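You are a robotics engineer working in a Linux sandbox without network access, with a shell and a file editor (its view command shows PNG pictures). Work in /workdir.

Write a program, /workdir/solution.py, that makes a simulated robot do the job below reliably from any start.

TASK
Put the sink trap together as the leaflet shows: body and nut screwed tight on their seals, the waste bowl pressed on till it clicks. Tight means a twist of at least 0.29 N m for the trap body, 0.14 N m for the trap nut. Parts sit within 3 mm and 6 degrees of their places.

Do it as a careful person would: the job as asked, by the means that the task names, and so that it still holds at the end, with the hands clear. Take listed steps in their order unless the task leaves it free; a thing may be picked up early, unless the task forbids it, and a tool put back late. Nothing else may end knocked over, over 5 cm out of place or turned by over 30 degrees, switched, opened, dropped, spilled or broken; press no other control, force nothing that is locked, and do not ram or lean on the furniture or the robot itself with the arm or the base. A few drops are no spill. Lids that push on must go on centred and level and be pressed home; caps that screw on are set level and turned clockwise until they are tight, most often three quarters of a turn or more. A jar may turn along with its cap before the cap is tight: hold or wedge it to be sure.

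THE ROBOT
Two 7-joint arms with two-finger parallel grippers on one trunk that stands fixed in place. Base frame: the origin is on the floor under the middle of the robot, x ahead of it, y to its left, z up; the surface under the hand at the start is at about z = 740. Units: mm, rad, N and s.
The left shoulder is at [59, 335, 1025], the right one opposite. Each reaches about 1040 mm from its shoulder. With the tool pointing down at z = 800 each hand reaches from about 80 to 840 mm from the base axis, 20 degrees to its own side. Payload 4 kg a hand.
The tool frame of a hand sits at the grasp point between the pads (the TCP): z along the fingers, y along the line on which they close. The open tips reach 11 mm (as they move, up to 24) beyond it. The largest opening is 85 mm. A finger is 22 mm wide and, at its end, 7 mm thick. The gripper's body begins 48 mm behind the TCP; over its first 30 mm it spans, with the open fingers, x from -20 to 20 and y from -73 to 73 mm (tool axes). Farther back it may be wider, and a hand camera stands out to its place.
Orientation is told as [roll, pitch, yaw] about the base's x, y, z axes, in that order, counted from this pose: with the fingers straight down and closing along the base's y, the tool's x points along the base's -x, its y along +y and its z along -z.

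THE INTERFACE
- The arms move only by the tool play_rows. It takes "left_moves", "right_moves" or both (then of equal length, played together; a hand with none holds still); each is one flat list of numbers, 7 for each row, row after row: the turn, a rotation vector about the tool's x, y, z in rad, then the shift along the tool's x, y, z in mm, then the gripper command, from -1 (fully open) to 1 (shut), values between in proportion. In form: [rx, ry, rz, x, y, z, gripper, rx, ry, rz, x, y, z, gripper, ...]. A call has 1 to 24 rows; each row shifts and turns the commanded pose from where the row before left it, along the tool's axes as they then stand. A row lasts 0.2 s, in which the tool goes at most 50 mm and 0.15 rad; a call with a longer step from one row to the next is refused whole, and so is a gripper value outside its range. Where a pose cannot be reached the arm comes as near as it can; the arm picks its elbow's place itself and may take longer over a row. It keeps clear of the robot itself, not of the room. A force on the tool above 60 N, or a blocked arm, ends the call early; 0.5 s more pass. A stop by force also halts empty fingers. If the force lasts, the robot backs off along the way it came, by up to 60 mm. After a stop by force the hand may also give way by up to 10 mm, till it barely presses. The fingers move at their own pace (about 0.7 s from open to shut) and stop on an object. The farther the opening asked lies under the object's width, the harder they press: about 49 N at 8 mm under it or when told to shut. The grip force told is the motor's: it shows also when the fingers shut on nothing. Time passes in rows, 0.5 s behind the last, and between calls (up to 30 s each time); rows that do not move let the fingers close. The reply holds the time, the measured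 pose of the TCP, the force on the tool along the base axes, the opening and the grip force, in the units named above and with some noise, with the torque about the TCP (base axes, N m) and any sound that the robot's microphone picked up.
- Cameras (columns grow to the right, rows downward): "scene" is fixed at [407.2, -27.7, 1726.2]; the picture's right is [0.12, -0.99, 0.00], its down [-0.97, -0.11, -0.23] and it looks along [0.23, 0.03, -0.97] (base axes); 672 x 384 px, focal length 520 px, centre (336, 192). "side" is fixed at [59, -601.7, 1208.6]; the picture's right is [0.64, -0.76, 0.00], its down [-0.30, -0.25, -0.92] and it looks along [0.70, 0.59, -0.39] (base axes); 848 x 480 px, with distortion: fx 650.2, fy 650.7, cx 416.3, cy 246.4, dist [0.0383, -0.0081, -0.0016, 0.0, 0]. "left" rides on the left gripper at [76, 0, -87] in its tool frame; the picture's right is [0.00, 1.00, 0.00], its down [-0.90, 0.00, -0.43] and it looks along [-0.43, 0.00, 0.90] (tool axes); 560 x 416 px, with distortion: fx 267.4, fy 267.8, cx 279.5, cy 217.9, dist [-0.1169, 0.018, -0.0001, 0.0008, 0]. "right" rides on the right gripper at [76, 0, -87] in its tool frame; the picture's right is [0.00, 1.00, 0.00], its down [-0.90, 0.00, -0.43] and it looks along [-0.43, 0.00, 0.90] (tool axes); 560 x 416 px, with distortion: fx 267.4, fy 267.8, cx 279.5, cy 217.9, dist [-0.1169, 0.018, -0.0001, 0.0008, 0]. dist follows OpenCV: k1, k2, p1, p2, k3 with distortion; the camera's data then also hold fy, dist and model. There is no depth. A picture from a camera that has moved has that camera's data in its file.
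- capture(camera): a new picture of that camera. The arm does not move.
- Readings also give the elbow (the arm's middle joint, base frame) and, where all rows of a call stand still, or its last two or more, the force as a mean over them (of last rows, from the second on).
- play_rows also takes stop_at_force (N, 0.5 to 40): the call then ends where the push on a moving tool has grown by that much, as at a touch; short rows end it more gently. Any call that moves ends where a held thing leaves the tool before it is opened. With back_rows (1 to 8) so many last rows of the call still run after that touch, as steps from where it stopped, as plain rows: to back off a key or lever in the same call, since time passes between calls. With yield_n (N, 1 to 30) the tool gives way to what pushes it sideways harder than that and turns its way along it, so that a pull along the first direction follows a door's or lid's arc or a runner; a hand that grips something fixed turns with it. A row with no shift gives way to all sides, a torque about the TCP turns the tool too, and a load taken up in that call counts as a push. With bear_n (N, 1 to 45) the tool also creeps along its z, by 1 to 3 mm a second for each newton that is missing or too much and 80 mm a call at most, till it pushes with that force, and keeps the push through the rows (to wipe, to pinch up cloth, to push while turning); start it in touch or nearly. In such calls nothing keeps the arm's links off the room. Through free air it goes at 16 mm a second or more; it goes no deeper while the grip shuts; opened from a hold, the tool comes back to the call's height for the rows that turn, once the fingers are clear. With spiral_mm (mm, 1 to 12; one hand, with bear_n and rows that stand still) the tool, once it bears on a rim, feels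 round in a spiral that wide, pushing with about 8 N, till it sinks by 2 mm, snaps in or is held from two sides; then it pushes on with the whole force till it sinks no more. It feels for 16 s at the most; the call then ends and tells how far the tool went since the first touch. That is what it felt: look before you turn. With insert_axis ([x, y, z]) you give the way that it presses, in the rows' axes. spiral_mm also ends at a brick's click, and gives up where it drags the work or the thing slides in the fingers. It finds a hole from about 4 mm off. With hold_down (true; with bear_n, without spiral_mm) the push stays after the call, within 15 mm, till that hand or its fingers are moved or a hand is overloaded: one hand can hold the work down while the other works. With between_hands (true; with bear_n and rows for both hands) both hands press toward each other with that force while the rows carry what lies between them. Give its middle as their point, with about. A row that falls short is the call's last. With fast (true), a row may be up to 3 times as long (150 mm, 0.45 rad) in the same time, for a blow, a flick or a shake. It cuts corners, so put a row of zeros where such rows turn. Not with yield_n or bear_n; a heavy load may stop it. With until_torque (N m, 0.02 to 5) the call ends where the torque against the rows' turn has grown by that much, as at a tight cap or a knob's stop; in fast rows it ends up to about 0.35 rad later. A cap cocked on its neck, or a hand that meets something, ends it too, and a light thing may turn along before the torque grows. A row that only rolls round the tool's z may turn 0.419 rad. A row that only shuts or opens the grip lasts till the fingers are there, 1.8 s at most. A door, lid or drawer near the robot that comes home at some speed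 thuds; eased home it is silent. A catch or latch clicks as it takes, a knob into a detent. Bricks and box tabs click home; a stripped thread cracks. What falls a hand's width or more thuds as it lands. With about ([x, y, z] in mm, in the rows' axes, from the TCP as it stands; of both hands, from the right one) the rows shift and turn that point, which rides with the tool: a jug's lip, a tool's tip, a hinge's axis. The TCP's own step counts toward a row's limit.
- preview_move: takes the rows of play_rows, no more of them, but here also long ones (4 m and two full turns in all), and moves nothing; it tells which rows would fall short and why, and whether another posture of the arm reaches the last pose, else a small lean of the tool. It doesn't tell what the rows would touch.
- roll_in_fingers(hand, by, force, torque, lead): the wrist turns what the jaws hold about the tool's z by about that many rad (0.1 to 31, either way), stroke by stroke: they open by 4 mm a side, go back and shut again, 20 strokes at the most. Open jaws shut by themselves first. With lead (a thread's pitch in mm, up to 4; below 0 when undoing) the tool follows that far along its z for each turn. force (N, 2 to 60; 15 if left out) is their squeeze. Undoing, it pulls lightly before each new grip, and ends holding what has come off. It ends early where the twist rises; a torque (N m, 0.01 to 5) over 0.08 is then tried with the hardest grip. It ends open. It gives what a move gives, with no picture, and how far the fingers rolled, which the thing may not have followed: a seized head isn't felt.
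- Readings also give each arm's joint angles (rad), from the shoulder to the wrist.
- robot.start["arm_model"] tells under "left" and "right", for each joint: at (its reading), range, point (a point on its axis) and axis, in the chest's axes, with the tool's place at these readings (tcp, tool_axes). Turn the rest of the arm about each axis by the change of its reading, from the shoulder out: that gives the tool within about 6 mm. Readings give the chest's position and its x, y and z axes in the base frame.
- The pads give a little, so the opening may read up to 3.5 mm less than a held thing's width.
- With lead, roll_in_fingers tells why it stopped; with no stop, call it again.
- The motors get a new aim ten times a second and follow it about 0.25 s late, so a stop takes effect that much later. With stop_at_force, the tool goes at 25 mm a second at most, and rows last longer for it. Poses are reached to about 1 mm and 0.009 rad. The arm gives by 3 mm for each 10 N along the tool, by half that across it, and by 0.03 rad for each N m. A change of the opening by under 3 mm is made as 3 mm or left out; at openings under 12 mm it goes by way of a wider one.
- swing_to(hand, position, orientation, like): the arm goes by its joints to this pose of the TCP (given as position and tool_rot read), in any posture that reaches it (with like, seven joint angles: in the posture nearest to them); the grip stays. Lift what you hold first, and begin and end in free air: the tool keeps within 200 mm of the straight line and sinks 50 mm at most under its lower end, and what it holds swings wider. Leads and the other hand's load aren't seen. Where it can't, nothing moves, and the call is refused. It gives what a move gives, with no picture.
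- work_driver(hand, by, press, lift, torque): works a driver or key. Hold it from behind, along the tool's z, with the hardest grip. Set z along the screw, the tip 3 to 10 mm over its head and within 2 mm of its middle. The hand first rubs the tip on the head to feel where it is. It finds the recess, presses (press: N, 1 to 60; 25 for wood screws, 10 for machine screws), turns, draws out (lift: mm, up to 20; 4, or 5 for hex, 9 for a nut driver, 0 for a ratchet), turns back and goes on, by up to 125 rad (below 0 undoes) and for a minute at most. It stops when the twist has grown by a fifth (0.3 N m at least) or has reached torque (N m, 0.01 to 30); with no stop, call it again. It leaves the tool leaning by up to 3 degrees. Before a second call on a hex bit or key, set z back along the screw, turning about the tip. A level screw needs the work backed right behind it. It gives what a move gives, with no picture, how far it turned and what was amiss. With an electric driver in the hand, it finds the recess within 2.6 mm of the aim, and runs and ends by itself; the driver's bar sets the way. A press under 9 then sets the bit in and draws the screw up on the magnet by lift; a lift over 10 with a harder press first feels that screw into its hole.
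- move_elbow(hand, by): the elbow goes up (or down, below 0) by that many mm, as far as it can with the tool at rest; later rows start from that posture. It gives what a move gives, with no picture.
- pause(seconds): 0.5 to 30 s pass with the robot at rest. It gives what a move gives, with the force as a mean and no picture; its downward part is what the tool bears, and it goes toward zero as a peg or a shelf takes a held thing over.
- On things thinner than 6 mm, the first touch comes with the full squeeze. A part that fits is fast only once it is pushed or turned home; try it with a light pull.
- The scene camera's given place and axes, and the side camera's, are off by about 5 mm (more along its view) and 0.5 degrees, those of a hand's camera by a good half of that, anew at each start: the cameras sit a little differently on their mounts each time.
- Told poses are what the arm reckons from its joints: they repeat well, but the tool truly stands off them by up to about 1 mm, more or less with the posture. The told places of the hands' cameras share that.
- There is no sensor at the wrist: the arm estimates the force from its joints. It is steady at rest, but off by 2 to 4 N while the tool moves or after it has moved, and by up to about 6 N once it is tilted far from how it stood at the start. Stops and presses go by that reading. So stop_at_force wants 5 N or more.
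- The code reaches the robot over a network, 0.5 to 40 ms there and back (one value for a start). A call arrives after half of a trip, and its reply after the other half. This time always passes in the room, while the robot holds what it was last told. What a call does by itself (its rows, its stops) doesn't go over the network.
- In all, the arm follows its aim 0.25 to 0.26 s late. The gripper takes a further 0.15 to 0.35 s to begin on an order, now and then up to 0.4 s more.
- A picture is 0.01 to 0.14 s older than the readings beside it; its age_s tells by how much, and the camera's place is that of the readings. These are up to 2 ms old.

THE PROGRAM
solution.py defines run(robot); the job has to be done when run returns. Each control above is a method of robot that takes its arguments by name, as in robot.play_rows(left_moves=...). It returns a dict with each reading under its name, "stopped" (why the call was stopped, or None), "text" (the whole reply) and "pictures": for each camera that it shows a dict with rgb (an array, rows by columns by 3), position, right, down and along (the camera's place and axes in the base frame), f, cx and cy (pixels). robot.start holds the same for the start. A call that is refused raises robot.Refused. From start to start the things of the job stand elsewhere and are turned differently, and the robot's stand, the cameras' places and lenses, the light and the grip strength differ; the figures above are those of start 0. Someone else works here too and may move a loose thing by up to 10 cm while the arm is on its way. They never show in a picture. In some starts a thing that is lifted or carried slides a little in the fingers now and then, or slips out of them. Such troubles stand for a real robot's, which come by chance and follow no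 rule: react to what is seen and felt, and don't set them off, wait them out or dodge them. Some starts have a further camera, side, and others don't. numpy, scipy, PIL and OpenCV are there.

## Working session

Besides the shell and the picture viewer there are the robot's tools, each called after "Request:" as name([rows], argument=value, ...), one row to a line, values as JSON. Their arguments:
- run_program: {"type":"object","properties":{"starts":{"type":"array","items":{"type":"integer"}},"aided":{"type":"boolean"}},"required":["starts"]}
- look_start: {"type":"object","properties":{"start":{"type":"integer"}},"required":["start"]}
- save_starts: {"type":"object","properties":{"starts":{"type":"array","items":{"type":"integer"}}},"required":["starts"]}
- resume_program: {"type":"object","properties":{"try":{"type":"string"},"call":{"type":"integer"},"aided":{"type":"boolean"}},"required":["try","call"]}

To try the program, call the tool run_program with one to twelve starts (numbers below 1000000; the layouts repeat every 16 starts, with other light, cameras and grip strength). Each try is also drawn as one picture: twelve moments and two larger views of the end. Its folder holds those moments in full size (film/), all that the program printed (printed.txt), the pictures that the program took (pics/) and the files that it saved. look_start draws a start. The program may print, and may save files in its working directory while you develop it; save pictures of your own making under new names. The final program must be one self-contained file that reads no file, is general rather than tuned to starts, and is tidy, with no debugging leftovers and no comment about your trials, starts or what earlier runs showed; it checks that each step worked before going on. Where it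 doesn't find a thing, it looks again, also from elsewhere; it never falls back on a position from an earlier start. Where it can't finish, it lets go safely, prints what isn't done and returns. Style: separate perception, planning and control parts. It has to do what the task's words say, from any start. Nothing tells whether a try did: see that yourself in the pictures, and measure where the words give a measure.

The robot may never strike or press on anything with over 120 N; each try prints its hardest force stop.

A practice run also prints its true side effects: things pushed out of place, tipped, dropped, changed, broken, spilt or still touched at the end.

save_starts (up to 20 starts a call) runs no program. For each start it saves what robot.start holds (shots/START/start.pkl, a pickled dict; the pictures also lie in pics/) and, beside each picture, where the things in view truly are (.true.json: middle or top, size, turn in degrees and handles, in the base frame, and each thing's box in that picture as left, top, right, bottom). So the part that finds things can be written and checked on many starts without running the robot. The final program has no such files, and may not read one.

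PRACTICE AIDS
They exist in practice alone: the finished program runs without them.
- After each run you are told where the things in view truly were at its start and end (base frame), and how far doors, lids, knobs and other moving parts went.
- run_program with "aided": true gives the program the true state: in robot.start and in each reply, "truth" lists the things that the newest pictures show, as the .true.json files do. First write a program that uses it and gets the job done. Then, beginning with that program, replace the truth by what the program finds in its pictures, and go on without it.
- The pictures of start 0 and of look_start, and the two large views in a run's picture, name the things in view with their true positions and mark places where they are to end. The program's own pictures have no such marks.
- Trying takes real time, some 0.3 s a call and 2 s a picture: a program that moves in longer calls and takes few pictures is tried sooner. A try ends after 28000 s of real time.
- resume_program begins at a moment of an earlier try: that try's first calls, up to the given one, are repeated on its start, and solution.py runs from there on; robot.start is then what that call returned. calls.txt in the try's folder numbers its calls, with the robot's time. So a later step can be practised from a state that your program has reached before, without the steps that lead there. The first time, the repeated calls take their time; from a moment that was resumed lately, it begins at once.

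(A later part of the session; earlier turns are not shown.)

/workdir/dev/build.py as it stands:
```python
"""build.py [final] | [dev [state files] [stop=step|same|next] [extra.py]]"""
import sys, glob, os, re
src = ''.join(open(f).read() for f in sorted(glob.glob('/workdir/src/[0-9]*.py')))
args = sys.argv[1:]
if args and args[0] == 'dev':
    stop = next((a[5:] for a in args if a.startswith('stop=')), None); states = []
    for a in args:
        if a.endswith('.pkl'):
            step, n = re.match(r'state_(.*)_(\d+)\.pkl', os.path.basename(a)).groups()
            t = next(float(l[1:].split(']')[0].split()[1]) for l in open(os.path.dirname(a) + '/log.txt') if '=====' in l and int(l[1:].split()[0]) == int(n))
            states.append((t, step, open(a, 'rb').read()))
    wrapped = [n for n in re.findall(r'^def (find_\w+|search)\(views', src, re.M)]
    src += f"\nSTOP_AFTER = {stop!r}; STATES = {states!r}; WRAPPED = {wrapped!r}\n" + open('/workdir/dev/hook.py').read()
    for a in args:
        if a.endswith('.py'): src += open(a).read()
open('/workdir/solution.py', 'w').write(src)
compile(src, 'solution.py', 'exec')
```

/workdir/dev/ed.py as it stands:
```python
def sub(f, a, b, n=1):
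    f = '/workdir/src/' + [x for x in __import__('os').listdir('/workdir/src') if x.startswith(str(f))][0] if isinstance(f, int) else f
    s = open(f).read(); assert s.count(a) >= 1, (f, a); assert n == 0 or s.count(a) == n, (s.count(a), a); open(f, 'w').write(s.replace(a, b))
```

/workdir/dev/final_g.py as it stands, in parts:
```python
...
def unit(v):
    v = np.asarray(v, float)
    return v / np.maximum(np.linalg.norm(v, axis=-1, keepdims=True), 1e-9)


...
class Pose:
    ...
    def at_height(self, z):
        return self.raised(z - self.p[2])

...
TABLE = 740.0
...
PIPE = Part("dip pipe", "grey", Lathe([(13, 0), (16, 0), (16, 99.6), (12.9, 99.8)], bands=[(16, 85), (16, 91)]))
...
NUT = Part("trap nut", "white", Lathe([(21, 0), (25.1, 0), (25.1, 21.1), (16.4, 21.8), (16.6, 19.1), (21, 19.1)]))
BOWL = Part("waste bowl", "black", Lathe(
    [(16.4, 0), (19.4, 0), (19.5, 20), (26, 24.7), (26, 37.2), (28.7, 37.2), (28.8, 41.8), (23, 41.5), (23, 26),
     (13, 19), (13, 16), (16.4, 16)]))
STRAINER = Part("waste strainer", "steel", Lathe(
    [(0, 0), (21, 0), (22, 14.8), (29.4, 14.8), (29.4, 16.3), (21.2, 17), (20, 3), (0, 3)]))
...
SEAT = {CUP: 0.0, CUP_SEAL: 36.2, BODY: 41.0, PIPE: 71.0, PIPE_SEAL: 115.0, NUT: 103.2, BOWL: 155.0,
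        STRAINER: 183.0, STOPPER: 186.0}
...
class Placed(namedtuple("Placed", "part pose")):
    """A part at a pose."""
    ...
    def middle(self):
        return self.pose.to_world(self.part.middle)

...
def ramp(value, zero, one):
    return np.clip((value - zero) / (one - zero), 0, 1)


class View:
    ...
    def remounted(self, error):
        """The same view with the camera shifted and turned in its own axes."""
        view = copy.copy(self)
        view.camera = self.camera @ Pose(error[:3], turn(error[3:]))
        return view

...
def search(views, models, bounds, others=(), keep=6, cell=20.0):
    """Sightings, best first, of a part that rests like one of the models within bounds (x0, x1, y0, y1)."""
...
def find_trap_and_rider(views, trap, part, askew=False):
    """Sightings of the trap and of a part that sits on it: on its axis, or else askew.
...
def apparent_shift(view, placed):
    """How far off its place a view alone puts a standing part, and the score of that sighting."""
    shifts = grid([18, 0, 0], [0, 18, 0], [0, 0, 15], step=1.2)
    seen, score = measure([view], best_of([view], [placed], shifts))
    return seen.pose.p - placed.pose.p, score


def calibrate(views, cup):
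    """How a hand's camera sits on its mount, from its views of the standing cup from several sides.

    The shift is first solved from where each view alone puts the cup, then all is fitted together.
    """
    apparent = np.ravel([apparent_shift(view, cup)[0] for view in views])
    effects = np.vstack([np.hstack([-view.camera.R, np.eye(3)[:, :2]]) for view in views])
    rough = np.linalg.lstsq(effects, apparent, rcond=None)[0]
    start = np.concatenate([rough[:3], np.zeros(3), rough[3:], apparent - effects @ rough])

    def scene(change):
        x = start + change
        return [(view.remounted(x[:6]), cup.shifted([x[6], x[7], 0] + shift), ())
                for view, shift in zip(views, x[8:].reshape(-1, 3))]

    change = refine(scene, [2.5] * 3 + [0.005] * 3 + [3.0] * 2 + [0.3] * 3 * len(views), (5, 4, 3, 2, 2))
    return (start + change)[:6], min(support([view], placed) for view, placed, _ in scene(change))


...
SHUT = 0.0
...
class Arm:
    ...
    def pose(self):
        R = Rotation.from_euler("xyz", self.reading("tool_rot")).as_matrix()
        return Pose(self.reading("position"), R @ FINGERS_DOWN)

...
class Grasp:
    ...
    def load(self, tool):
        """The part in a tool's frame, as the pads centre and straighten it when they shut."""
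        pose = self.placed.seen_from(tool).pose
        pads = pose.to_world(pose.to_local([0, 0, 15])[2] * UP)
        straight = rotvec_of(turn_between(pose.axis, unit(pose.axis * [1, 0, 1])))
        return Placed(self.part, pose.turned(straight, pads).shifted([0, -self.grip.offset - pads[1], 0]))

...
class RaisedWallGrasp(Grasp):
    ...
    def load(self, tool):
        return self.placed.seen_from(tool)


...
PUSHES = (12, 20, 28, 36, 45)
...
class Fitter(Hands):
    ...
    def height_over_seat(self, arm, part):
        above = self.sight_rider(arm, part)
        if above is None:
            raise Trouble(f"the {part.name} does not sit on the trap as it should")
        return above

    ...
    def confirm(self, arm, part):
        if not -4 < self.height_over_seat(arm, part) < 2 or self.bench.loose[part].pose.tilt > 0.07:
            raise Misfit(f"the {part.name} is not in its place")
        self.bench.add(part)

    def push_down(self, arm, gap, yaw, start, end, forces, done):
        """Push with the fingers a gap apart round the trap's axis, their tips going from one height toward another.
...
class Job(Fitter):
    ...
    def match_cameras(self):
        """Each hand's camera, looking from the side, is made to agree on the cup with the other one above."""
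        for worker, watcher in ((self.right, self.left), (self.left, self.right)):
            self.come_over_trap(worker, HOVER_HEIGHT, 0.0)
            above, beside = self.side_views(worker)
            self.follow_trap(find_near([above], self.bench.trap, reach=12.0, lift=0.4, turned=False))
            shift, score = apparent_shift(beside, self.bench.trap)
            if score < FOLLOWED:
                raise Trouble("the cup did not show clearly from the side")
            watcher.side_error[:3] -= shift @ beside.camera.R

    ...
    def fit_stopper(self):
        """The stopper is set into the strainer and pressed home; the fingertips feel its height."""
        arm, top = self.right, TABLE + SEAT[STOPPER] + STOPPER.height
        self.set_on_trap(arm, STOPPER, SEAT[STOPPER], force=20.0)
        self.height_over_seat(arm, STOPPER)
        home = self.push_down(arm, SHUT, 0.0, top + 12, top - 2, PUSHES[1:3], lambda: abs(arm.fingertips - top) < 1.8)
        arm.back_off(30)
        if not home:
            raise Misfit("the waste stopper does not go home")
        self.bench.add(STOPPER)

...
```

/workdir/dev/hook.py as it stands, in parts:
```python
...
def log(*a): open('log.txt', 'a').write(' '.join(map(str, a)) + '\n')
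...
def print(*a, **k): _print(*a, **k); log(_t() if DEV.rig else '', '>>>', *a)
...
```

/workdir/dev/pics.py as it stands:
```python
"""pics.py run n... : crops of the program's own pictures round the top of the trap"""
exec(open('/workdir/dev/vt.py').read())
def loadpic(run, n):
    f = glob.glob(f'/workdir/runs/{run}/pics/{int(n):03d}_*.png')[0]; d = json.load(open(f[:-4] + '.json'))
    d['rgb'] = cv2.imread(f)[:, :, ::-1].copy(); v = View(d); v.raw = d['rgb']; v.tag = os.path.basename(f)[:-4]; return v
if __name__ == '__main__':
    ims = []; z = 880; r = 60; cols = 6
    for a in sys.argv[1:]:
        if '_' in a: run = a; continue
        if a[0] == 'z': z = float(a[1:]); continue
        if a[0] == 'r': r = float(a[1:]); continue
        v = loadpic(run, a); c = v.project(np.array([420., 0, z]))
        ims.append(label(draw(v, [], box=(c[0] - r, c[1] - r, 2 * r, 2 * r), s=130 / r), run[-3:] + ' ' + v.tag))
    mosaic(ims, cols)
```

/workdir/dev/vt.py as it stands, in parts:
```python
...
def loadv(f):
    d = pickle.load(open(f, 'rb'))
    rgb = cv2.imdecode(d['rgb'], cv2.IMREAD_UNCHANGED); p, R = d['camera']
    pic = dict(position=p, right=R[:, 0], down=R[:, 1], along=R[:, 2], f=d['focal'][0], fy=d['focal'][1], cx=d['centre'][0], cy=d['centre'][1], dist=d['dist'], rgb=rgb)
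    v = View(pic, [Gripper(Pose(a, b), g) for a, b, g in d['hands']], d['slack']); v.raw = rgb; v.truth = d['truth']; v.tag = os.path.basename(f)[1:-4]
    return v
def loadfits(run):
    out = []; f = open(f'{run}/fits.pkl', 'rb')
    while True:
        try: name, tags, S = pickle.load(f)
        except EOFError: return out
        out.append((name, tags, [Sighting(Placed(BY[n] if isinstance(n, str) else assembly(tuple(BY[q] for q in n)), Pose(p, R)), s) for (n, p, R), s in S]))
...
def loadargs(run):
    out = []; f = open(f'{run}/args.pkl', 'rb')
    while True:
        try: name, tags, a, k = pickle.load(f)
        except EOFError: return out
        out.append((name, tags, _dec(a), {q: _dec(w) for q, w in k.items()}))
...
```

View /workdir/dev/out.png

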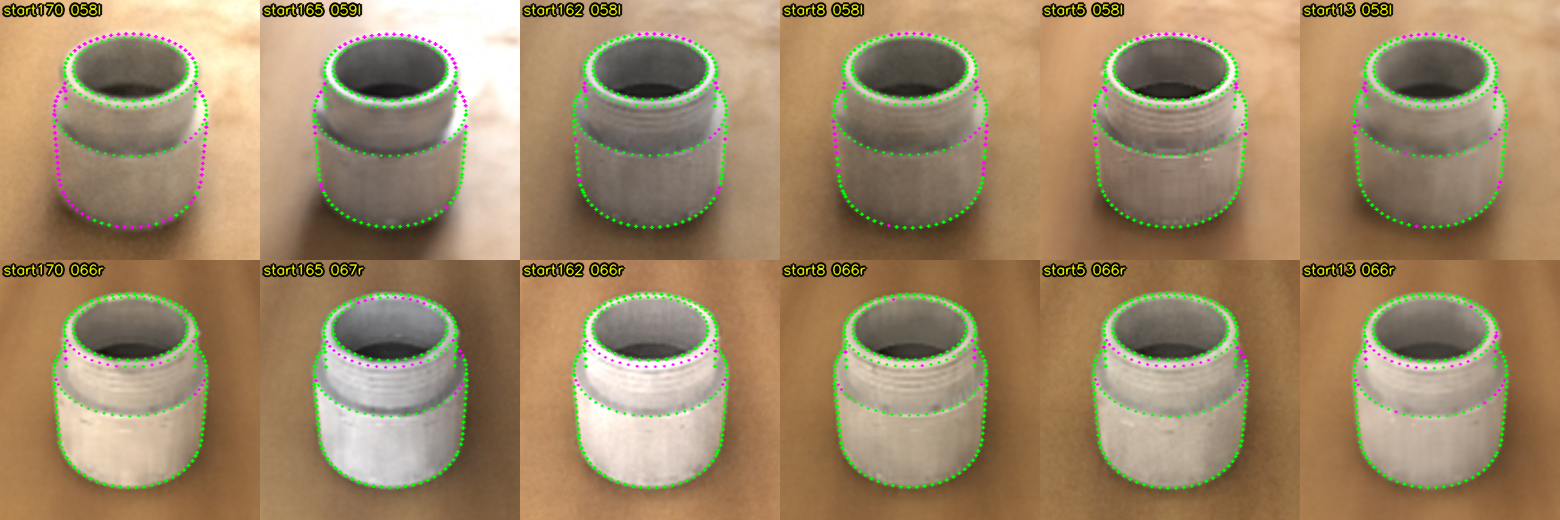

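```bash
cd /workdir; for r in runs/100_* runs/097_* runs/096_start{1,3,6,10,12} runs/079_*; do echo -n "$(basename $r): "; awk '/===== fit_stopper/{f=1} f' $r/log.txt | grep -E "@ +push|lowered|  T waste stopper" | sed -E 's/.*(push [0-9.]+|lowered) .*pos \[[^,]*, [^,]*, ([0-9.]+)\] tips ([-0-9.]+) F \[[^,]*, [^,]*, ([-0-9.]+)\].*/\1 tips \3 F \4/; s/  T waste stopper/T/' | tr '\n' '|'; echo; done; for s in 162; do python3 - <<'EOF'
import re
L = [l.split() for l in open('/workdir/runs/099_start162/calls.txt')]
print(len(L), L[0], set(len(l) for l in L))
EOF
done; ls runs/099_start162/film
```

```text
100_start162: push 20.0 tips 1.52 F 20.1|lowered tips 1.52 F 20.1|push 20 tips 17.46 F 19.6|T [419.0, 2.0, 942.0] [926.0, 958.0] tilt 0|
100_start165: push 20.0 tips 2.32 F 17.7|lowered tips 2.32 F 17.7|push 20 tips 16.87 F 19.4|T [421.0, 3.0, 942.0] [926.0, 958.0] tilt 0|
100_start170: push 20.0 tips 1.32 F 20.7|lowered tips 1.32 F 20.7|push 20 tips 17.36 F 21.3|T [418.0, -2.0, 942.0] [926.0, 958.0] tilt 0|
097_start13: push 20.0 tips 1.82 F 19.3|lowered tips 1.82 F 19.3|push 20 tips 17.37 F 19.2|T [423.0, 1.0, 942.0] [926.0, 958.0] tilt 0|
097_start5: push 20.0 tips 1.72 F 20.6|lowered tips 1.72 F 20.6|push 20 tips 17.46 F 20.6|T [422.0, -2.0, 942.0] [926.0, 958.0] tilt 0|
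097_start8: push 20.0 tips 4.51 F 19.8|lowered tips 4.51 F 19.8|push 20 tips 18.37 F 20.4|T [420.0, -1.0, 943.0] [926.0, 959.0] tilt 1|
096_start1: T [424.0, 5.0, 942.0] [926.0, 958.0] tilt 0|
096_start3: T [417.0, 1.0, 942.0] [926.0, 958.0] tilt 0|
096_start6: T [420.0, 5.0, 942.0] [926.0, 958.0] tilt 0|
096_start10: T [419.0, 2.0, 942.0] [926.0, 958.0] tilt 0|
096_start12: T [420.0, -2.0, 944.0] [928.0, 961.0] tilt 1|
079_start101: push 20.0 tips 1.21 F 17.2|lowered tips 1.21 F 17.2|push 20 tips 17.37 F 18.4|T [420.0, 2.0, 942.0] [926.0, 958.0] tilt 0|
079_start104: push 20.0 tips 2.12 F 20.7|lowered tips 2.12 F 20.7|push 20 tips 17.86 F 19.8|T [422.0, 2.0, 942.0] [926.0, 958.0] tilt 0|
079_start105: push 20.0 tips 1.72 F 20.0|lowered tips 1.72 F 20.0|push 20 tips 17.46 F 19.3|T [420.0, 3.0, 942.0] [926.0, 958.0] tilt 0|
079_start107: push 20.0 tips 5.12 F 18.2|lowered tips 5.12 F 18.2|push 20 tips 17.46 F 19.8|T [424.0, 1.0, 942.0] [926.0, 958.0] tilt 0|
079_start109: push 20.0 tips 2.92 F 19.7|lowered tips 2.92 F 19.7|push 20 tips 17.46 F 21.0|T [421.0, -1.0, 942.0] [926.0, 958.0] tilt 0|
079_start110: push 20.0 tips 2.02 F 15.8|lowered tips 2.02 F 15.8|push 20 tips 17.66 F 19.7|T [421.0, 1.0, 942.0] [926.0, 958.0] tilt 0|
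495 ['1', '2.6', 's', 'play_rows'] {4}
00_0s.png
01_30s.png
02_74s.png
03_98s.png
04_152s.png
05_190s.png
06_272s.png
07_349s.png
08_482s.png
09_621s.png
10_817s.png
11_862s.png
```

```bash
cd /workdir; python3 - <<'EOF'
exec(open('/workdir/dev/ed.py').read())
sub(35, '''def calibrate(views, cup):
''', '''def camera_shift(view, placed):
    """The shift of a camera, in its own axes, after which it sees a part at its place, and that sighting's score.

    Glare eats into an outline, so the part's distance counts only as far as its outline is clear.
    """
    shift, score = apparent_shift(view, placed)
    ray = unit(placed.middle - view.camera.p)
    doubtful = ramp(score, 0.8, 0.65) * (shift @ ray) * ray
    return (doubtful - shift) @ view.camera.R, score


def calibrate(views, cup):
''')
sub(60, "shift, score = apparent_shift(beside, self.bench.trap)", "shift, score = camera_shift(beside, self.bench.trap)")
sub(60, "watcher.side_error[:3] -= shift @ beside.camera.R", "watcher.side_error[:3] += shift")
sub(55, "if not -4 < self.height_over_seat(arm, part) < 2 or", "if not -4 < self.height_over_seat(arm, part) < 2.5 or")
sub(60, '''        home = self.push_down(arm, SHUT, 0.0, top + 12, top - 2, PUSHES[1:3], lambda: abs(arm.fingertips - top) < 1.8)
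''', '''        self.push_down(arm, SHUT, 0.0, top + 12, top - 2, PUSHES[1:4], lambda: arm.fingertips < top + 0.6)
        home = abs(arm.fingertips - top) < 1.8
''')
EOF
cat > dev/h10.py <<'EOF'
exec(open('/workdir/dev/vt.py').read())
import re
for r in ('100_start170', '100_start165', '100_start162', '097_start8', '097_start5', '097_start13'):
    run = '/workdir/runs/' + r; F = loadfits(run); A = loadargs(run)
    for l in [l for l in open(run + '/log.txt') if 'apparent' in l][-2:]:
        tag = l.split('apparent')[1].split()[0]; old = np.array(eval(re.search(r'(\[[^\]]*\]) [\d.]+$', l.strip()).group(1)))
        v = loadv(f'{run}/v{tag}.pkl')
        above = [S[0].placed for n, t, S in F if n == 'find_near' and int(t[0][:3]) == int(tag[:3]) - 1][0]
        s, sc = camera_shift(v, Placed(above.part, above.pose.at_height(TABLE)))
        change = np.r_[s + old @ v.camera.R, 0, 0, 0]
        out = []
        for (n, t, S), (_, _, a, k) in zip(F, A):
            if n == 'find_trap_and_rider' and t[1][-1] == tag[-1] and a[1] in (PIPE, NUT, BOWL, STRAINER):
                V = [loadv(f'{run}/v{q}.pkl') for q in t]; V[1] = V[1].remounted(change)
                T, R = find_trap_and_rider(V, *a, **k)
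                h = lambda T, R: R.placed.middle[2] - a[1].middle[2] - T.placed.pose.p[2] - SEAT[a[1]]
                out.append(f"{a[1].name.split()[-1]} {h(*S):.1f}>{h(T, R):.1f} ({S[0].score:.2f}>{T.score:.2f})")
        print(r[4:], tag, old.round(1), '>', (-v.camera.R @ s).round(1), '|', ' '.join(out))
EOF
python3 dev/h10.py; python3 dev/build.py && python3 dev/lint.py; cp solution.py dev/final_h.py; cp -r src dev/src_v12; cp dev/final_g.py solution.py
```

```text
start170 058l [ 1.1 -4.  -4.2] > [ 1.2  0.5 -0.6] | nut 9.2>7.3 (0.54>0.56) nut 1.1>-0.5 (0.53>0.56) bowl 2.4>1.2 (0.53>0.55) bowl 1.0>-0.2 (0.51>0.53) strainer 0.6>0.4 (0.49>0.53)
start170 066r [-1.4 -0.4 -0.5] > [-1.4 -0.4 -0.5] | pipe 0.6>0.6 (0.61>0.61)
start165 059l [-0.7 -1.6 -3.4] > [-0.7  1.  -1.3] | nut 8.1>7.7 (0.60>0.62) nut 0.7>0.4 (0.62>0.63) bowl 2.3>1.8 (0.56>0.59) bowl 0.9>0.4 (0.56>0.60) strainer 0.5>0.3 (0.52>0.56)
start165 067r [ 0.2 -2.5 -1.6] > [ 0.2 -2.4 -1.7] | pipe 1.1>1.2 (0.68>0.68)
start162 058l [ 0.6 -1.9 -1.5] > [ 0.6 -0.3 -0.2] | nut 7.8>7.1 (0.61>0.62) nut 0.1>-0.5 (0.58>0.59) bowl 1.6>1.4 (0.60>0.60) bowl 0.4>0.2 (0.60>0.60) strainer -0.4>-0.2 (0.58>0.59)
start162 066r [ 0.4  0.2 -0.1] > [ 0.4  0.2 -0.1] | pipe 0.8>0.8 (0.65>0.64)
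start8 058l [-1.  -0.1 -1.3] > [-1.   0.6 -0.8] | nut 7.8>7.3 (0.58>0.59) nut -0.8>-0.8 (0.53>0.53) bowl 1.7>1.6 (0.59>0.59) bowl 0.4>0.3 (0.57>0.57) strainer -0.7>-0.7 (0.57>0.58)
start8 066r [-1.2  0.1 -4.6] > [-1.2 -0.2 -4.4] | pipe 0.5>0.5 (0.64>0.65)
start5 058l [-1.4 -0.5 -1.5] > [-1.3  0.2 -1. ] | nut 7.7>7.6 (0.60>0.60) nut -0.2>-0.3 (0.60>0.61) bowl 1.9>1.8 (0.59>0.59) bowl 0.7>0.6 (0.58>0.58) strainer 0.2>-0.3 (0.55>0.55)
start5 066r [ 0.1 -1.2 -0.5] > [ 0.1 -0.9 -0.8] | pipe 0.7>0.7 (0.69>0.69)
start13 058l [-1.1 -0.7 -2.4] > [-1.   0.9 -1.1] | nut 7.9>7.0 (0.54>0.56) nut 0.2>-0.7 (0.54>0.57) bowl 2.1>1.8 (0.54>0.55) bowl 0.4>0.1 (0.55>0.56) strainer 0.1>-0.5 (0.53>0.55)
start13 066r [ 0.8 -0.8 -1. ] > [ 0.8 -0.8 -1. ] | pipe 1.0>1.0 (0.60>0.60)
unused __matmul__
2364 lines
[] []
```

```bash
cd /workdir; cp dev/final_h.py solution.py; python3 -c "compile(open('solution.py').read(), 's', 'exec')"; grep -cE "DEV|pickle|truth|open\(" solution.py
```

```text
0
```

Request:
run_program(starts=[171,172,173,174,175,176,177,178,179,180,181,182])

```text
start 171: the program ran to its end; ended at 928 s after 537 calls; force stops 0; side effects: none; picture: runs/101_start171/film.png
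truly, at the start (base frame, mm): trap cup middle [652.0, 49.0, 767.0], turned -21.0 degrees; cup seal middle [647.0, 170.0, 754.0], turned -95.0 degrees; dip pipe middle [745.0, 147.0, 794.0], turned -95.0 degrees; pipe seal middle [655.0, 265.0, 755.0], turned -95.0 degrees; waste strainer middle [738.0, -168.0, 752.0], turned -84.0 degrees; waste stopper middle [652.0, -271.0, 760.0], turned -84.0 degrees; trap body middle [746.0, 242.0, 781.0], turned -95.0 degrees; trap nut middle [642.0, -175.0, 755.0], turned -84.0 degrees; waste bowl middle [747.0, -259.0, 765.0], turned -84.0 degrees; parts tray middle [695.0, -218.0, 746.0], turned -84.0 degrees; parts tray middle [699.0, 213.0, 746.0], turned -95.0 degrees
truly, at the end (base frame, mm): trap cup middle [423.0, -5.0, 767.0], turned 36.0 degrees; cup seal middle [423.0, -5.0, 779.0], turned -41.0 degrees; dip pipe middle [423.0, -5.0, 861.0], turned -96.0 degrees; pipe seal middle [424.0, -6.0, 858.0], turned -98.0 degrees; waste strainer middle [423.0, -5.0, 932.0], turned -84.0 degrees; waste stopper middle [424.0, -4.0, 942.0], turned -84.0 degrees; trap body middle [424.0, -19.0, 818.0], turned -89.0 degrees; trap nut middle [423.0, -5.0, 854.0], turned -88.0 degrees; waste bowl middle [423.0, -5.0, 916.0], turned -84.0 degrees; parts tray middle [695.0, -219.0, 746.0], turned -84.0 degrees; parts tray middle [700.0, 213.0, 746.0], turned -95.0 degrees
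fit body: the trap body is no longer where it was
The trap body is tight: 0.61 N m.
The trap nut is tight: 0.47 N m.
The trap is put together.

start 172: the program ran to its end; ended at 884 s after 518 calls; force stops 0; side effects: none; picture: runs/101_start172/film.png
truly, at the start (base frame, mm): trap cup middle [613.0, 18.0, 767.0], turned 59.0 degrees; cup seal middle [576.0, 193.0, 754.0], turned -109.0 degrees; dip pipe middle [666.0, 147.0, 794.0], turned -109.0 degrees; pipe seal middle [608.0, 284.0, 755.0], turned -109.0 degrees; waste strainer middle [694.0, -211.0, 752.0], turned -103.0 degrees; waste stopper middle [579.0, -281.0, 760.0], turned -103.0 degrees; trap body middle [690.0, 238.0, 781.0], turned -109.0 degrees; trap nut middle [600.0, -188.0, 755.0], turned -103.0 degrees; waste bowl middle [673.0, -301.0, 765.0], turned -103.0 degrees; parts tray middle [637.0, -245.0, 746.0], turned -103.0 degrees; parts tray middle [638.0, 222.0, 746.0], turned -109.0 degrees
truly, at the end (base frame, mm): trap cup middle [421.0, -2.0, 767.0], turned 75.0 degrees; cup seal middle [421.0, -1.0, 779.0], turned -91.0 degrees; dip pipe middle [421.0, -2.0, 861.0], turned -109.0 degrees; pipe seal middle [422.0, -2.0, 858.0], turned -110.0 degrees; waste strainer middle [421.0, -2.0, 932.0], turned -102.0 degrees; waste stopper middle [422.0, -1.0, 942.0], turned -103.0 degrees; trap body middle [421.0, -16.0, 818.0], turned -89.0 degrees; trap nut middle [421.0, -2.0, 854.0], turned -102.0 degrees; waste bowl middle [421.0, -2.0, 916.0], turned -102.0 degrees; parts tray middle [637.0, -245.0, 746.0], turned -103.0 degrees; parts tray middle [638.0, 222.0, 746.0], turned -109.0 degrees
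set out cup: the trap cup is no longer where it was
The trap body is tight: 0.58 N m.
The trap nut is tight: 0.38 N m.
The trap is put together.

start 173: the program ran to its end; ended at 932 s after 508 calls; force stops 0; side effects: none; picture: runs/101_start173/film.png
truly, at the start (base frame, mm): trap cup middle [571.0, 37.0, 767.0], turned -63.0 degrees; cup seal middle [585.0, 184.0, 754.0], turned -87.0 degrees; dip pipe middle [686.0, 175.0, 794.0], turned -87.0 degrees; pipe seal middle [580.0, 280.0, 755.0], turned -87.0 degrees; waste strainer middle [683.0, -179.0, 752.0], turned -90.0 degrees; waste stopper middle [587.0, -273.0, 760.0], turned -90.0 degrees; trap body middle [672.0, 269.0, 781.0], turned -87.0 degrees; trap nut middle [587.0, -177.0, 755.0], turned -90.0 degrees; waste bowl middle [683.0, -271.0, 765.0], turned -90.0 degrees; parts tray middle [635.0, -225.0, 746.0], turned -90.0 degrees; parts tray middle [630.0, 234.0, 746.0], turned -87.0 degrees
truly, at the end (base frame, mm): trap cup middle [420.0, 1.0, 767.0], turned -53.0 degrees; cup seal middle [421.0, 1.0, 779.0], turned -72.0 degrees; dip pipe middle [420.0, 2.0, 861.0], turned -84.0 degrees; pipe seal middle [420.0, 1.0, 858.0], turned -84.0 degrees; waste strainer middle [421.0, 2.0, 932.0], turned -90.0 degrees; waste stopper middle [421.0, 3.0, 942.0], turned -90.0 degrees; trap body middle [422.0, -12.0, 818.0], turned -83.0 degrees; trap nut middle [420.0, 1.0, 854.0], turned -93.0 degrees; waste bowl middle [420.0, 2.0, 916.0], turned -90.0 degrees; parts tray middle [630.0, 234.0, 746.0], turned -87.0 degrees; parts tray middle [635.0, -225.0, 746.0], turned -90.0 degrees
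fit body: the trap body is no longer where it was
The trap body is tight: 0.57 N m.
The trap nut is tight: 0.39 N m.
The trap is put together.

start 174: the program ran to its end; ended at 948 s after 536 calls; force stops 0; side effects: none; picture: runs/101_start174/film.png
truly, at the start (base frame, mm): trap cup middle [617.0, 65.0, 767.0], turned -12.0 degrees; cup seal middle [637.0, 273.0, 754.0], turned -105.0 degrees; dip pipe middle [730.0, 235.0, 794.0], turned -105.0 degrees; pipe seal middle [661.0, 366.0, 755.0], turned -105.0 degrees; waste strainer middle [731.0, -65.0, 752.0], turned -80.0 degrees; waste stopper middle [654.0, -175.0, 760.0], turned -80.0 degrees; trap body middle [746.0, 328.0, 781.0], turned -105.0 degrees; trap nut middle [636.0, -80.0, 755.0], turned -80.0 degrees; waste bowl middle [748.0, -155.0, 765.0], turned -80.0 degrees; parts tray middle [696.0, 308.0, 746.0], turned -105.0 degrees; parts tray middle [692.0, -119.0, 746.0], turned -80.0 degrees
truly, at the end (base frame, mm): trap cup middle [422.0, 0.0, 767.0], turned 2.0 degrees; cup seal middle [424.0, 0.0, 779.0], turned -92.0 degrees; dip pipe middle [423.0, 0.0, 861.0], turned -108.0 degrees; pipe seal middle [423.0, 0.0, 858.0], turned -114.0 degrees; waste strainer middle [422.0, 0.0, 932.0], turned -79.0 degrees; waste stopper middle [423.0, 1.0, 942.0], turned -79.0 degrees; trap body middle [422.0, -13.0, 818.0], turned -94.0 degrees; trap nut middle [422.0, 0.0, 854.0], turned -81.0 degrees; waste bowl middle [423.0, 0.0, 916.0], turned -81.0 degrees; parts tray middle [696.0, 308.0, 746.0], turned -105.0 degrees; parts tray middle [692.0, -119.0, 746.0], turned -80.0 degrees
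The trap body is tight: 0.54 N m.
fit pipe seal: the pipe seal slipped out of the fingers
The trap nut is tight: 0.36 N m.
The trap is put together.

start 175: the program ran to its end; ended at 955 s after 518 calls; force stops 0; side effects: none; picture: runs/101_start175/film.png
truly, at the start (base frame, mm): trap cup middle [616.0, -133.0, 767.0], turned 102.0 degrees; cup seal middle [538.0, 92.0, 754.0], turned -109.0 degrees; dip pipe middle [628.0, 47.0, 794.0], turned -109.0 degrees; pipe seal middle [569.0, 183.0, 755.0], turned -109.0 degrees; waste strainer middle [641.0, -299.0, 752.0], turned -85.0 degrees; waste stopper middle [553.0, -401.0, 760.0], turned -85.0 degrees; trap body middle [651.0, 139.0, 781.0], turned -109.0 degrees; trap nut middle [546.0, -305.0, 755.0], turned -85.0 degrees; waste bowl middle [649.0, -391.0, 765.0], turned -85.0 degrees; parts tray middle [597.0, -349.0, 746.0], turned -85.0 degrees; parts tray middle [599.0, 122.0, 746.0], turned -109.0 degrees
truly, at the end (base frame, mm): trap cup middle [419.0, -4.0, 767.0], turned 105.0 degrees; cup seal middle [418.0, -5.0, 779.0], turned -103.0 degrees; dip pipe middle [419.0, -4.0, 861.0], turned -111.0 degrees; pipe seal middle [420.0, -4.0, 858.0], turned -111.0 degrees; waste strainer middle [420.0, -4.0, 932.0], turned -85.0 degrees; waste stopper middle [420.0, -3.0, 942.0], turned -85.0 degrees; trap body middle [419.0, -18.0, 818.0], turned -90.0 degrees; trap nut middle [419.0, -4.0, 854.0], turned -101.0 degrees; waste bowl middle [419.0, -4.0, 916.0], turned -85.0 degrees; parts tray middle [597.0, -349.0, 746.0], turned -85.0 degrees; parts tray middle [599.0, 122.0, 746.0], turned -109.0 degrees; leaflet middle [855.0, -106.0, 873.0], turned -85.0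 degrees
fit body: the trap body is no longer where it was
The trap body is tight: 0.67 N m.
The trap nut is tight: 0.41 N m.
The trap is put together.

start 176: the program ran to its end; ended at 932 s after 546 calls; force stops 0; side effects: none; picture: runs/101_start176/film.png
truly, at the start (base frame, mm): trap cup middle [624.0, -97.0, 767.0], turned -7.0 degrees; cup seal middle [598.0, 141.0, 754.0], turned -92.0 degrees; dip pipe middle [697.0, 122.0, 794.0], turned -92.0 degrees; pipe seal middle [602.0, 237.0, 755.0], turned -92.0 degrees; waste strainer middle [702.0, -248.0, 752.0], turned -96.0 degrees; waste stopper middle [597.0, -332.0, 760.0], turned -96.0 degrees; trap body middle [693.0, 217.0, 781.0], turned -92.0 degrees; trap nut middle [607.0, -236.0, 755.0], turned -96.0 degrees; waste bowl middle [693.0, -339.0, 765.0], turned -96.0 degrees; parts tray middle [648.0, 187.0, 746.0], turned -92.0 degrees; parts tray middle [650.0, -289.0, 746.0], turned -96.0 degrees
truly, at the end (base frame, mm): trap cup middle [421.0, 4.0, 767.0], turned -7.0 degrees; cup seal middle [421.0, 5.0, 779.0], turned 166.0 degrees; dip pipe middle [420.0, 4.0, 861.0], turned -96.0 degrees; pipe seal middle [420.0, 4.0, 858.0], turned -95.0 degrees; waste strainer middle [421.0, 4.0, 932.0], turned -100.0 degrees; waste stopper middle [421.0, 5.0, 942.0], turned -100.0 degrees; trap body middle [420.0, -10.0, 818.0], turned -93.0 degrees; trap nut middle [421.0, 4.0, 854.0], turned -103.0 degrees; waste bowl middle [420.0, 4.0, 916.0], turned -100.0 degrees; parts tray middle [650.0, -289.0, 746.0], turned -96.0 degrees; parts tray middle [648.0, 187.0, 746.0], turned -92.0 degrees
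fit cup seal: the cup seal slipped out of the fingers
The trap body is tight: 0.55 N m.
fit nut: the trap nut does not sit in the fingers as it should
The trap nut is tight: 0.37 N m.
The trap is put together.

start 177: the program ran to its end; ended at 1063 s after 606 calls; force stops 0; side effects: none; picture: runs/101_start177/film.png
truly, at the start (base frame, mm): trap cup middle [539.0, -64.0, 767.0], turned 4.0 degrees; cup seal middle [553.0, 78.0, 754.0], turned -86.0 degrees; dip pipe middle [654.0, 70.0, 794.0], turned -86.0 degrees; pipe seal middle [547.0, 173.0, 755.0], turned -86.0 degrees; waste strainer middle [633.0, -284.0, 752.0], turned -93.0 degrees; waste stopper middle [532.0, -372.0, 760.0], turned -93.0 degrees; trap body middle [639.0, 164.0, 781.0], turned -86.0 degrees; trap nut middle [537.0, -276.0, 755.0], turned -93.0 degrees; waste bowl middle [628.0, -376.0, 765.0], turned -93.0 degrees; parts tray middle [598.0, 129.0, 746.0], turned -86.0 degrees; parts tray middle [583.0, -327.0, 746.0], turned -93.0 degrees; leaflet middle [835.0, -124.0, 873.0], turned -86.0 degrees
truly, at the end (base frame, mm): trap cup middle [421.0, 0.0, 767.0], turned 10.0 degrees; cup seal middle [421.0, 1.0, 779.0], turned 92.0 degrees; dip pipe middle [421.0, 0.0, 861.0], turned -85.0 degrees; pipe seal middle [421.0, -1.0, 858.0], turned -88.0 degrees; waste strainer middle [421.0, 0.0, 932.0], turned -93.0 degrees; waste stopper middle [421.0, 1.0, 942.0], turned -94.0 degrees; trap body middle [422.0, -14.0, 818.0], turned -88.0 degrees; trap nut middle [421.0, 0.0, 854.0], turned -92.0 degrees; waste bowl middle [421.0, 0.0, 916.0], turned -93.0 degrees; parts tray middle [583.0, -328.0, 746.0], turned -93.0 degrees; parts tray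 middle [598.0, 129.0, 746.0], turned -86.0 degrees; leaflet middle [835.0, -124.0, 873.0], turned -86.0 degrees
fit cup seal: the cup seal slipped out of the fingers
fit cup seal: the jaws did not shut on the trap cup as they should
fit cup seal: the trap is not where it was
The trap body is tight: 0.63 N m.
The trap nut is tight: 0.51 N m.
The trap is put together.

start 178: the program ran to its end; ended at 1025 s after 586 calls; force stops 0; side effects: none; picture: runs/101_start178/film.png
truly, at the start (base frame, mm): trap cup middle [598.0, -34.0, 767.0], turned -38.0 degrees; cup seal middle [579.0, 167.0, 754.0], turned -106.0 degrees; dip pipe middle [671.0, 126.0, 794.0], turned -106.0 degrees; pipe seal middle [604.0, 259.0, 755.0], turned -106.0 degrees; waste strainer middle [685.0, -196.0, 752.0], turned -83.0 degrees; waste stopper middle [602.0, -301.0, 760.0], turned -83.0 degrees; trap body middle [689.0, 220.0, 781.0], turned -106.0 degrees; trap nut middle [590.0, -206.0, 755.0], turned -83.0 degrees; waste bowl middle [697.0, -287.0, 765.0], turned -83.0 degrees; parts tray middle [638.0, 200.0, 746.0], turned -106.0 degrees; parts tray middle [644.0, -247.0, 746.0], turned -83.0 degrees
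truly, at the end (base frame, mm): trap cup middle [420.0, -1.0, 767.0], turned -28.0 degrees; cup seal middle [421.0, -1.0, 779.0], turned 67.0 degrees; dip pipe middle [420.0, -1.0, 861.0], turned -110.0 degrees; pipe seal middle [421.0, -1.0, 858.0], turned -115.0 degrees; waste strainer middle [421.0, 0.0, 932.0], turned -81.0 degrees; waste stopper middle [421.0, 1.0, 942.0], turned -80.0 degrees; trap body middle [419.0, -15.0, 818.0], turned -93.0 degrees; trap nut middle [420.0, -1.0, 854.0], turned -86.0 degrees; waste bowl middle [420.0, -1.0, 916.0], turned -84.0 degrees; parts tray middle [638.0, 200.0, 746.0], turned -106.0 degrees; parts tray middle [644.0, -247.0, 746.0], turned -83.0 degrees
set out cup: the cup did not show clearly from all sides
fit cup seal: the cup seal slipped out of the fingers
The trap body is tight: 0.58 N m.
The trap nut is tight: 0.37 N m.
The trap is put together.

start 179: the program ran to its end; ended at 857 s after 496 calls; force stops 0; side effects: none; picture: runs/101_start179/film.png
truly, at the start (base frame, mm): trap cup middle [625.0, 40.0, 767.0], turned 70.0 degrees; cup seal middle [587.0, 227.0, 754.0], turned -90.0 degrees; dip pipe middle [687.0, 213.0, 794.0], turned -90.0 degrees; pipe seal middle [587.0, 323.0, 755.0], turned -90.0 degrees; waste strainer middle [683.0, -129.0, 752.0], turned -90.0 degrees; waste stopper middle [587.0, -223.0, 760.0], turned -90.0 degrees; trap body middle [679.0, 307.0, 781.0], turned -90.0 degrees; trap nut middle [587.0, -127.0, 755.0], turned -90.0 degrees; waste bowl middle [683.0, -221.0, 765.0], turned -90.0 degrees; parts tray middle [635.0, -175.0, 746.0], turned -90.0 degrees; parts tray middle [635.0, 275.0, 746.0], turned -90.0 degrees
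truly, at the end (base frame, mm): trap cup middle [422.0, 4.0, 767.0], turned 73.0 degrees; cup seal middle [422.0, 4.0, 779.0], turned -87.0 degrees; dip pipe middle [422.0, 4.0, 861.0], turned -92.0 degrees; pipe seal middle [422.0, 3.0, 858.0], turned -93.0 degrees; waste strainer middle [422.0, 4.0, 932.0], turned -90.0 degrees; waste stopper middle [422.0, 5.0, 942.0], turned -90.0 degrees; trap body middle [422.0, -10.0, 818.0], turned -89.0 degrees; trap nut middle [422.0, 4.0, 854.0], turned -127.0 degrees; waste bowl middle [422.0, 4.0, 916.0], turned -90.0 degrees; parts tray middle [635.0, 275.0, 746.0], turned -90.0 degrees; parts tray middle [635.0, -175.0, 746.0], turned -90.0 degrees
The trap body is tight: 0.60 N m.
The trap nut is tight: 0.47 N m.
The trap is put together.

start 180: the program ran to its end; ended at 901 s after 535 calls; force stops 0; side effects: none; picture: runs/101_start180/film.png
truly, at the start (base frame, mm): trap cup middle [622.0, 25.0, 767.0], turned -168.0 degrees; cup seal middle [619.0, 204.0, 754.0], turned -77.0 degrees; dip pipe middle [720.0, 213.0, 794.0], turned -77.0 degrees; pipe seal middle [597.0, 297.0, 755.0], turned -77.0 degrees; waste strainer middle [686.0, -174.0, 752.0], turned -91.0 degrees; waste stopper middle [589.0, -267.0, 760.0], turned -91.0 degrees; trap body middle [691.0, 303.0, 781.0], turned -77.0 degrees; trap nut middle [590.0, -171.0, 755.0], turned -91.0 degrees; waste bowl middle [685.0, -266.0, 765.0], turned -91.0 degrees; parts tray middle [655.0, 261.0, 746.0], turned -77.0 degrees; parts tray middle [638.0, -219.0, 746.0], turned -91.0 degrees
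truly, at the end (base frame, mm): trap cup middle [421.0, 0.0, 767.0], turned -178.0 degrees; cup seal middle [421.0, -1.0, 779.0], turned -88.0 degrees; dip pipe middle [421.0, 0.0, 861.0], turned -75.0 degrees; pipe seal middle [421.0, -1.0, 858.0], turned -74.0 degrees; waste strainer middle [421.0, 0.0, 932.0], turned -91.0 degrees; waste stopper middle [422.0, 0.0, 942.0], turned -90.0 degrees; trap body middle [421.0, -14.0, 818.0], turned -90.0 degrees; trap nut middle [421.0, 0.0, 854.0], turned -90.0 degrees; waste bowl middle [421.0, 0.0, 916.0], turned -91.0 degrees; parts tray middle [638.0, -220.0, 746.0], turned -91.0 degrees; parts tray middle [655.0, 261.0, 746.0], turned -77.0 degrees
set out cup: the trap cup is no longer where it was
The trap body is tight: 0.60 N m.
The trap nut is tight: 0.35 N m.
The trap is put together.

start 181: the program ran to its end; ended at 1506 s after 927 calls; force stops 0; side effects: none; picture: runs/101_start181/film.png
truly, at the start (base frame, mm): trap cup middle [596.0, -35.0, 767.0], turned -6.0 degrees; cup seal middle [600.0, 167.0, 754.0], turned -86.0 degrees; dip pipe middle [700.0, 161.0, 794.0], turned -86.0 degrees; pipe seal middle [592.0, 263.0, 755.0], turned -86.0 degrees; waste strainer middle [687.0, -201.0, 752.0], turned -90.0 degrees; waste stopper middle [590.0, -295.0, 760.0], turned -90.0 degrees; trap body middle [685.0, 255.0, 781.0], turned -86.0 degrees; trap nut middle [591.0, -199.0, 755.0], turned -90.0 degrees; waste bowl middle [686.0, -293.0, 765.0], turned -90.0 degrees; parts tray middle [639.0, -247.0, 746.0], turned -90.0 degrees; parts tray middle [644.0, 219.0, 746.0], turned -86.0 degrees
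truly, at the end (base frame, mm): trap cup middle [436.0, -18.0, 767.0], turned -17.0 degrees; cup seal middle [436.0, -18.0, 779.0], turned -96.0 degrees; dip pipe middle [435.0, -18.0, 861.0], turned -104.0 degrees; pipe seal middle [436.0, -18.0, 858.0], turned -103.0 degrees; waste strainer middle [436.0, -18.0, 932.0], turned -90.0 degrees; waste stopper middle [436.0, -17.0, 942.0], turned -90.0 degrees; trap body middle [433.0, -31.0, 818.0], turned -100.0 degrees; trap nut middle [436.0, -18.0, 854.0], turned -93.0 degrees; waste bowl middle [435.0, -18.0, 916.0], turned -90.0 degrees; parts tray middle [638.0, -248.0, 746.0], turned -90.0 degrees; parts tray middle [644.0, 220.0, 746.0], turned -86.0 degrees
The trap body is tight: 0.61 N m.
fit pipe seal: the pipe seal does not go down to its seat
fit pipe seal: the pipe seal does not go down to its seat
fit pipe seal: the pipe seal does not go down to its seat
fit pipe seal: the pipe seal does not go down to its seat
fit pipe seal: the pipe seal does not go down to its seat
The trap nut is tight: 0.45 N m.
The trap is put together.

start 182: the program ran to its end; ended at 885 s after 508 calls; force stops 0; side effects: none; picture: runs/101_start182/film.png
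truly, at the start (base frame, mm): trap cup middle [566.0, -140.0, 767.0], turned -15.0 degrees; cup seal middle [618.0, 75.0, 754.0], turned -78.0 degrees; dip pipe middle [719.0, 83.0, 794.0], turned -78.0 degrees; pipe seal middle [597.0, 169.0, 755.0], turned -78.0 degrees; waste strainer middle [687.0, -304.0, 752.0], turned -81.0 degrees; waste stopper middle [607.0, -412.0, 760.0], turned -81.0 degrees; trap body middle [690.0, 173.0, 781.0], turned -78.0 degrees; trap nut middle [592.0, -317.0, 755.0], turned -81.0 degrees; waste bowl middle [701.0, -395.0, 765.0], turned -81.0 degrees; parts tray middle [647.0, -357.0, 746.0], turned -81.0 degrees; parts tray middle [654.0, 132.0, 746.0], turned -78.0 degrees
truly, at the end (base frame, mm): trap cup middle [421.0, -1.0, 767.0], turned -25.0 degrees; cup seal middle [421.0, -2.0, 779.0], turned -89.0 degrees; dip pipe middle [420.0, -1.0, 861.0], turned -78.0 degrees; pipe seal middle [421.0, -1.0, 858.0], turned -80.0 degrees; waste strainer middle [421.0, -1.0, 932.0], turned -81.0 degrees; waste stopper middle [420.0, 0.0, 942.0], turned -81.0 degrees; trap body middle [420.0, -14.0, 818.0], turned -91.0 degrees; trap nut middle [421.0, -1.0, 854.0], turned -92.0 degrees; waste bowl middle [420.0, -1.0, 916.0], turned -79.0 degrees; parts tray middle [647.0, -356.0, 746.0], turned -81.0 degrees; parts tray middle [655.0, 132.0, 746.0], turned -78.0 degrees
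The trap body is tight: 0.58 N m.
The trap nut is tight: 0.48 N m.
The trap is put together.
```

```bash
cd /workdir; python3 - <<'EOF'
import glob, json, os
import numpy as np
out = []
for f in sorted(glob.glob('/workdir/runs/101_start181/pics/*_right.json')):
    d = json.load(open(f)); n = int(os.path.basename(f).split('_')[0])
    if abs(d['along'][1]) > 0.6 and d['position'][2] > 935: out.append(n)
print(len(out), out)
EOF
```

```text
39 [334, 339, 344, 357, 373, 387, 402, 415, 432, 434, 451, 467, 481, 496, 511, 535, 537, 553, 570, 587, 602, 616, 631, 633, 650, 666, 681, 695, 709, 727, 729, 744, 760, 771, 781, 793, 807, 809, 819]
```

View /workdir/runs/101_start181/film.png

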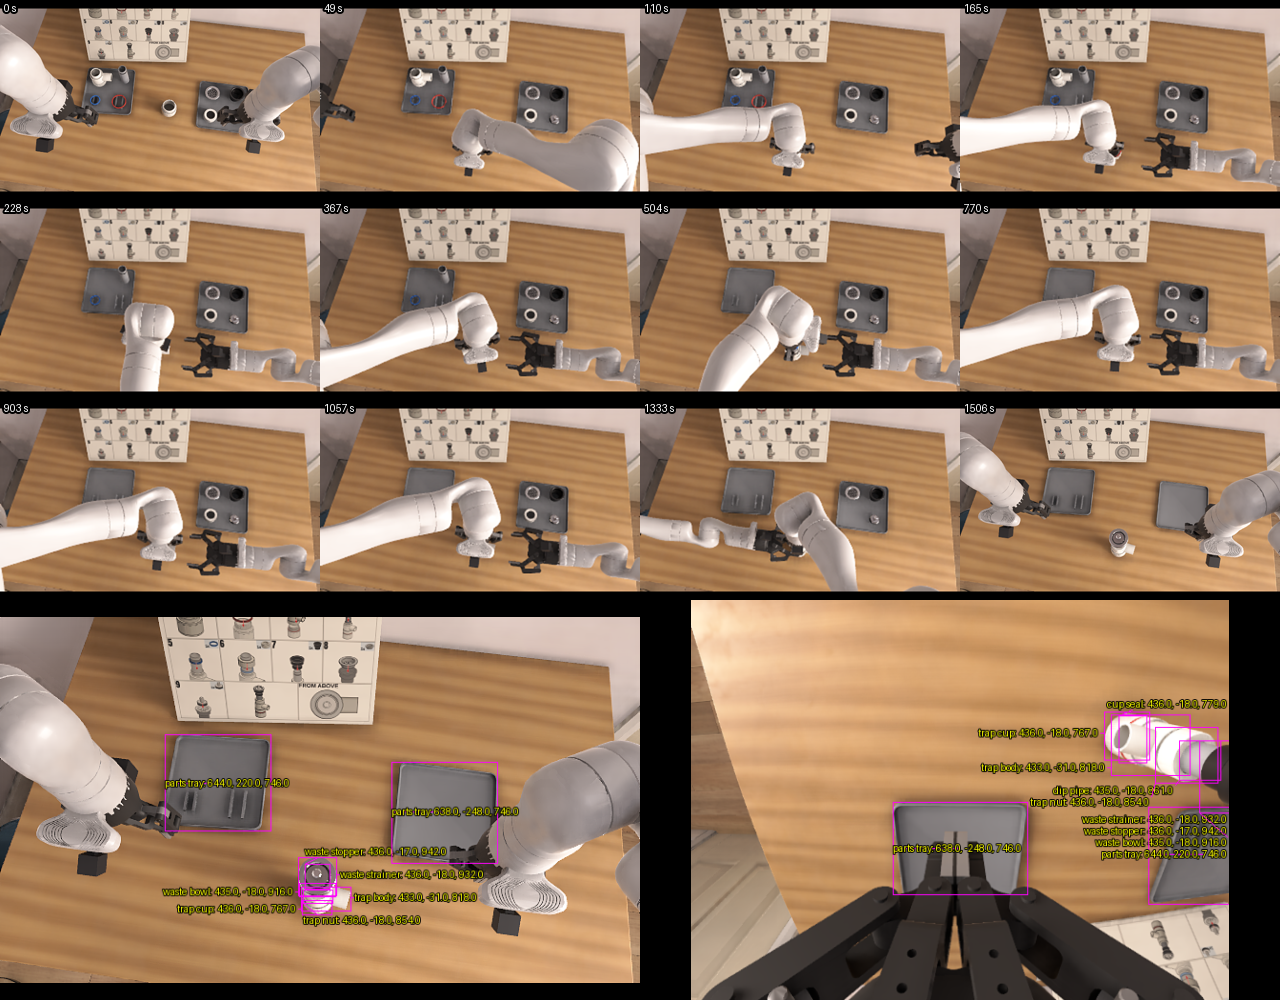

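```bash
cd /workdir; python3 dev/pics.py 101_start181 z885 r65 344 357 373 387 402 415 432 467 535 587 631 727 744 760 771 781 807 819; cp view/a.png dev/out.png; sed -n '318,372p' runs/101_start181/calls.txt | awk '{printf "%s:%s:%s ", $1, $2, substr($4,1,4)}'
```

```text
318:509.5:play 319:511.2:play 320:512.3:play 321:513.8:play 322:516.3:play 323:518.8:play 324:521.4:play 325:523.9:play 326:526.4:play 327:527.5:play 328:528.6:play 329:529.9:play 330:531.0:play 331:531.0:capt 332:531.0:capt 333:532.9:play 334:534.0:play 335:535.6:play 336:538.1:play 337:540.6:play 338:543.1:play 339:545.6:play 340:546.7:play 341:547.9:play 342:549.0:play 343:550.1:play 344:551.0:play 345:551.0:capt 346:551.0:capt 347:552.8:play 348:553.9:play 349:556.0:play 350:558.5:play 351:561.0:play 352:563.5:play 353:566.0:play 354:567.1:play 355:568.2:play 356:569.2:play 357:570.1:play 358:571.2:play 359:571.2:capt 360:571.2:capt 361:573.2:play 362:573.9:play 363:575.0:play 364:577.5:play 365:580.0:play 366:582.5:play 367:585.0:play 368:586.1:play 369:587.2:play 370:588.3:play 371:589.4:play 372:589.4:capt 
```

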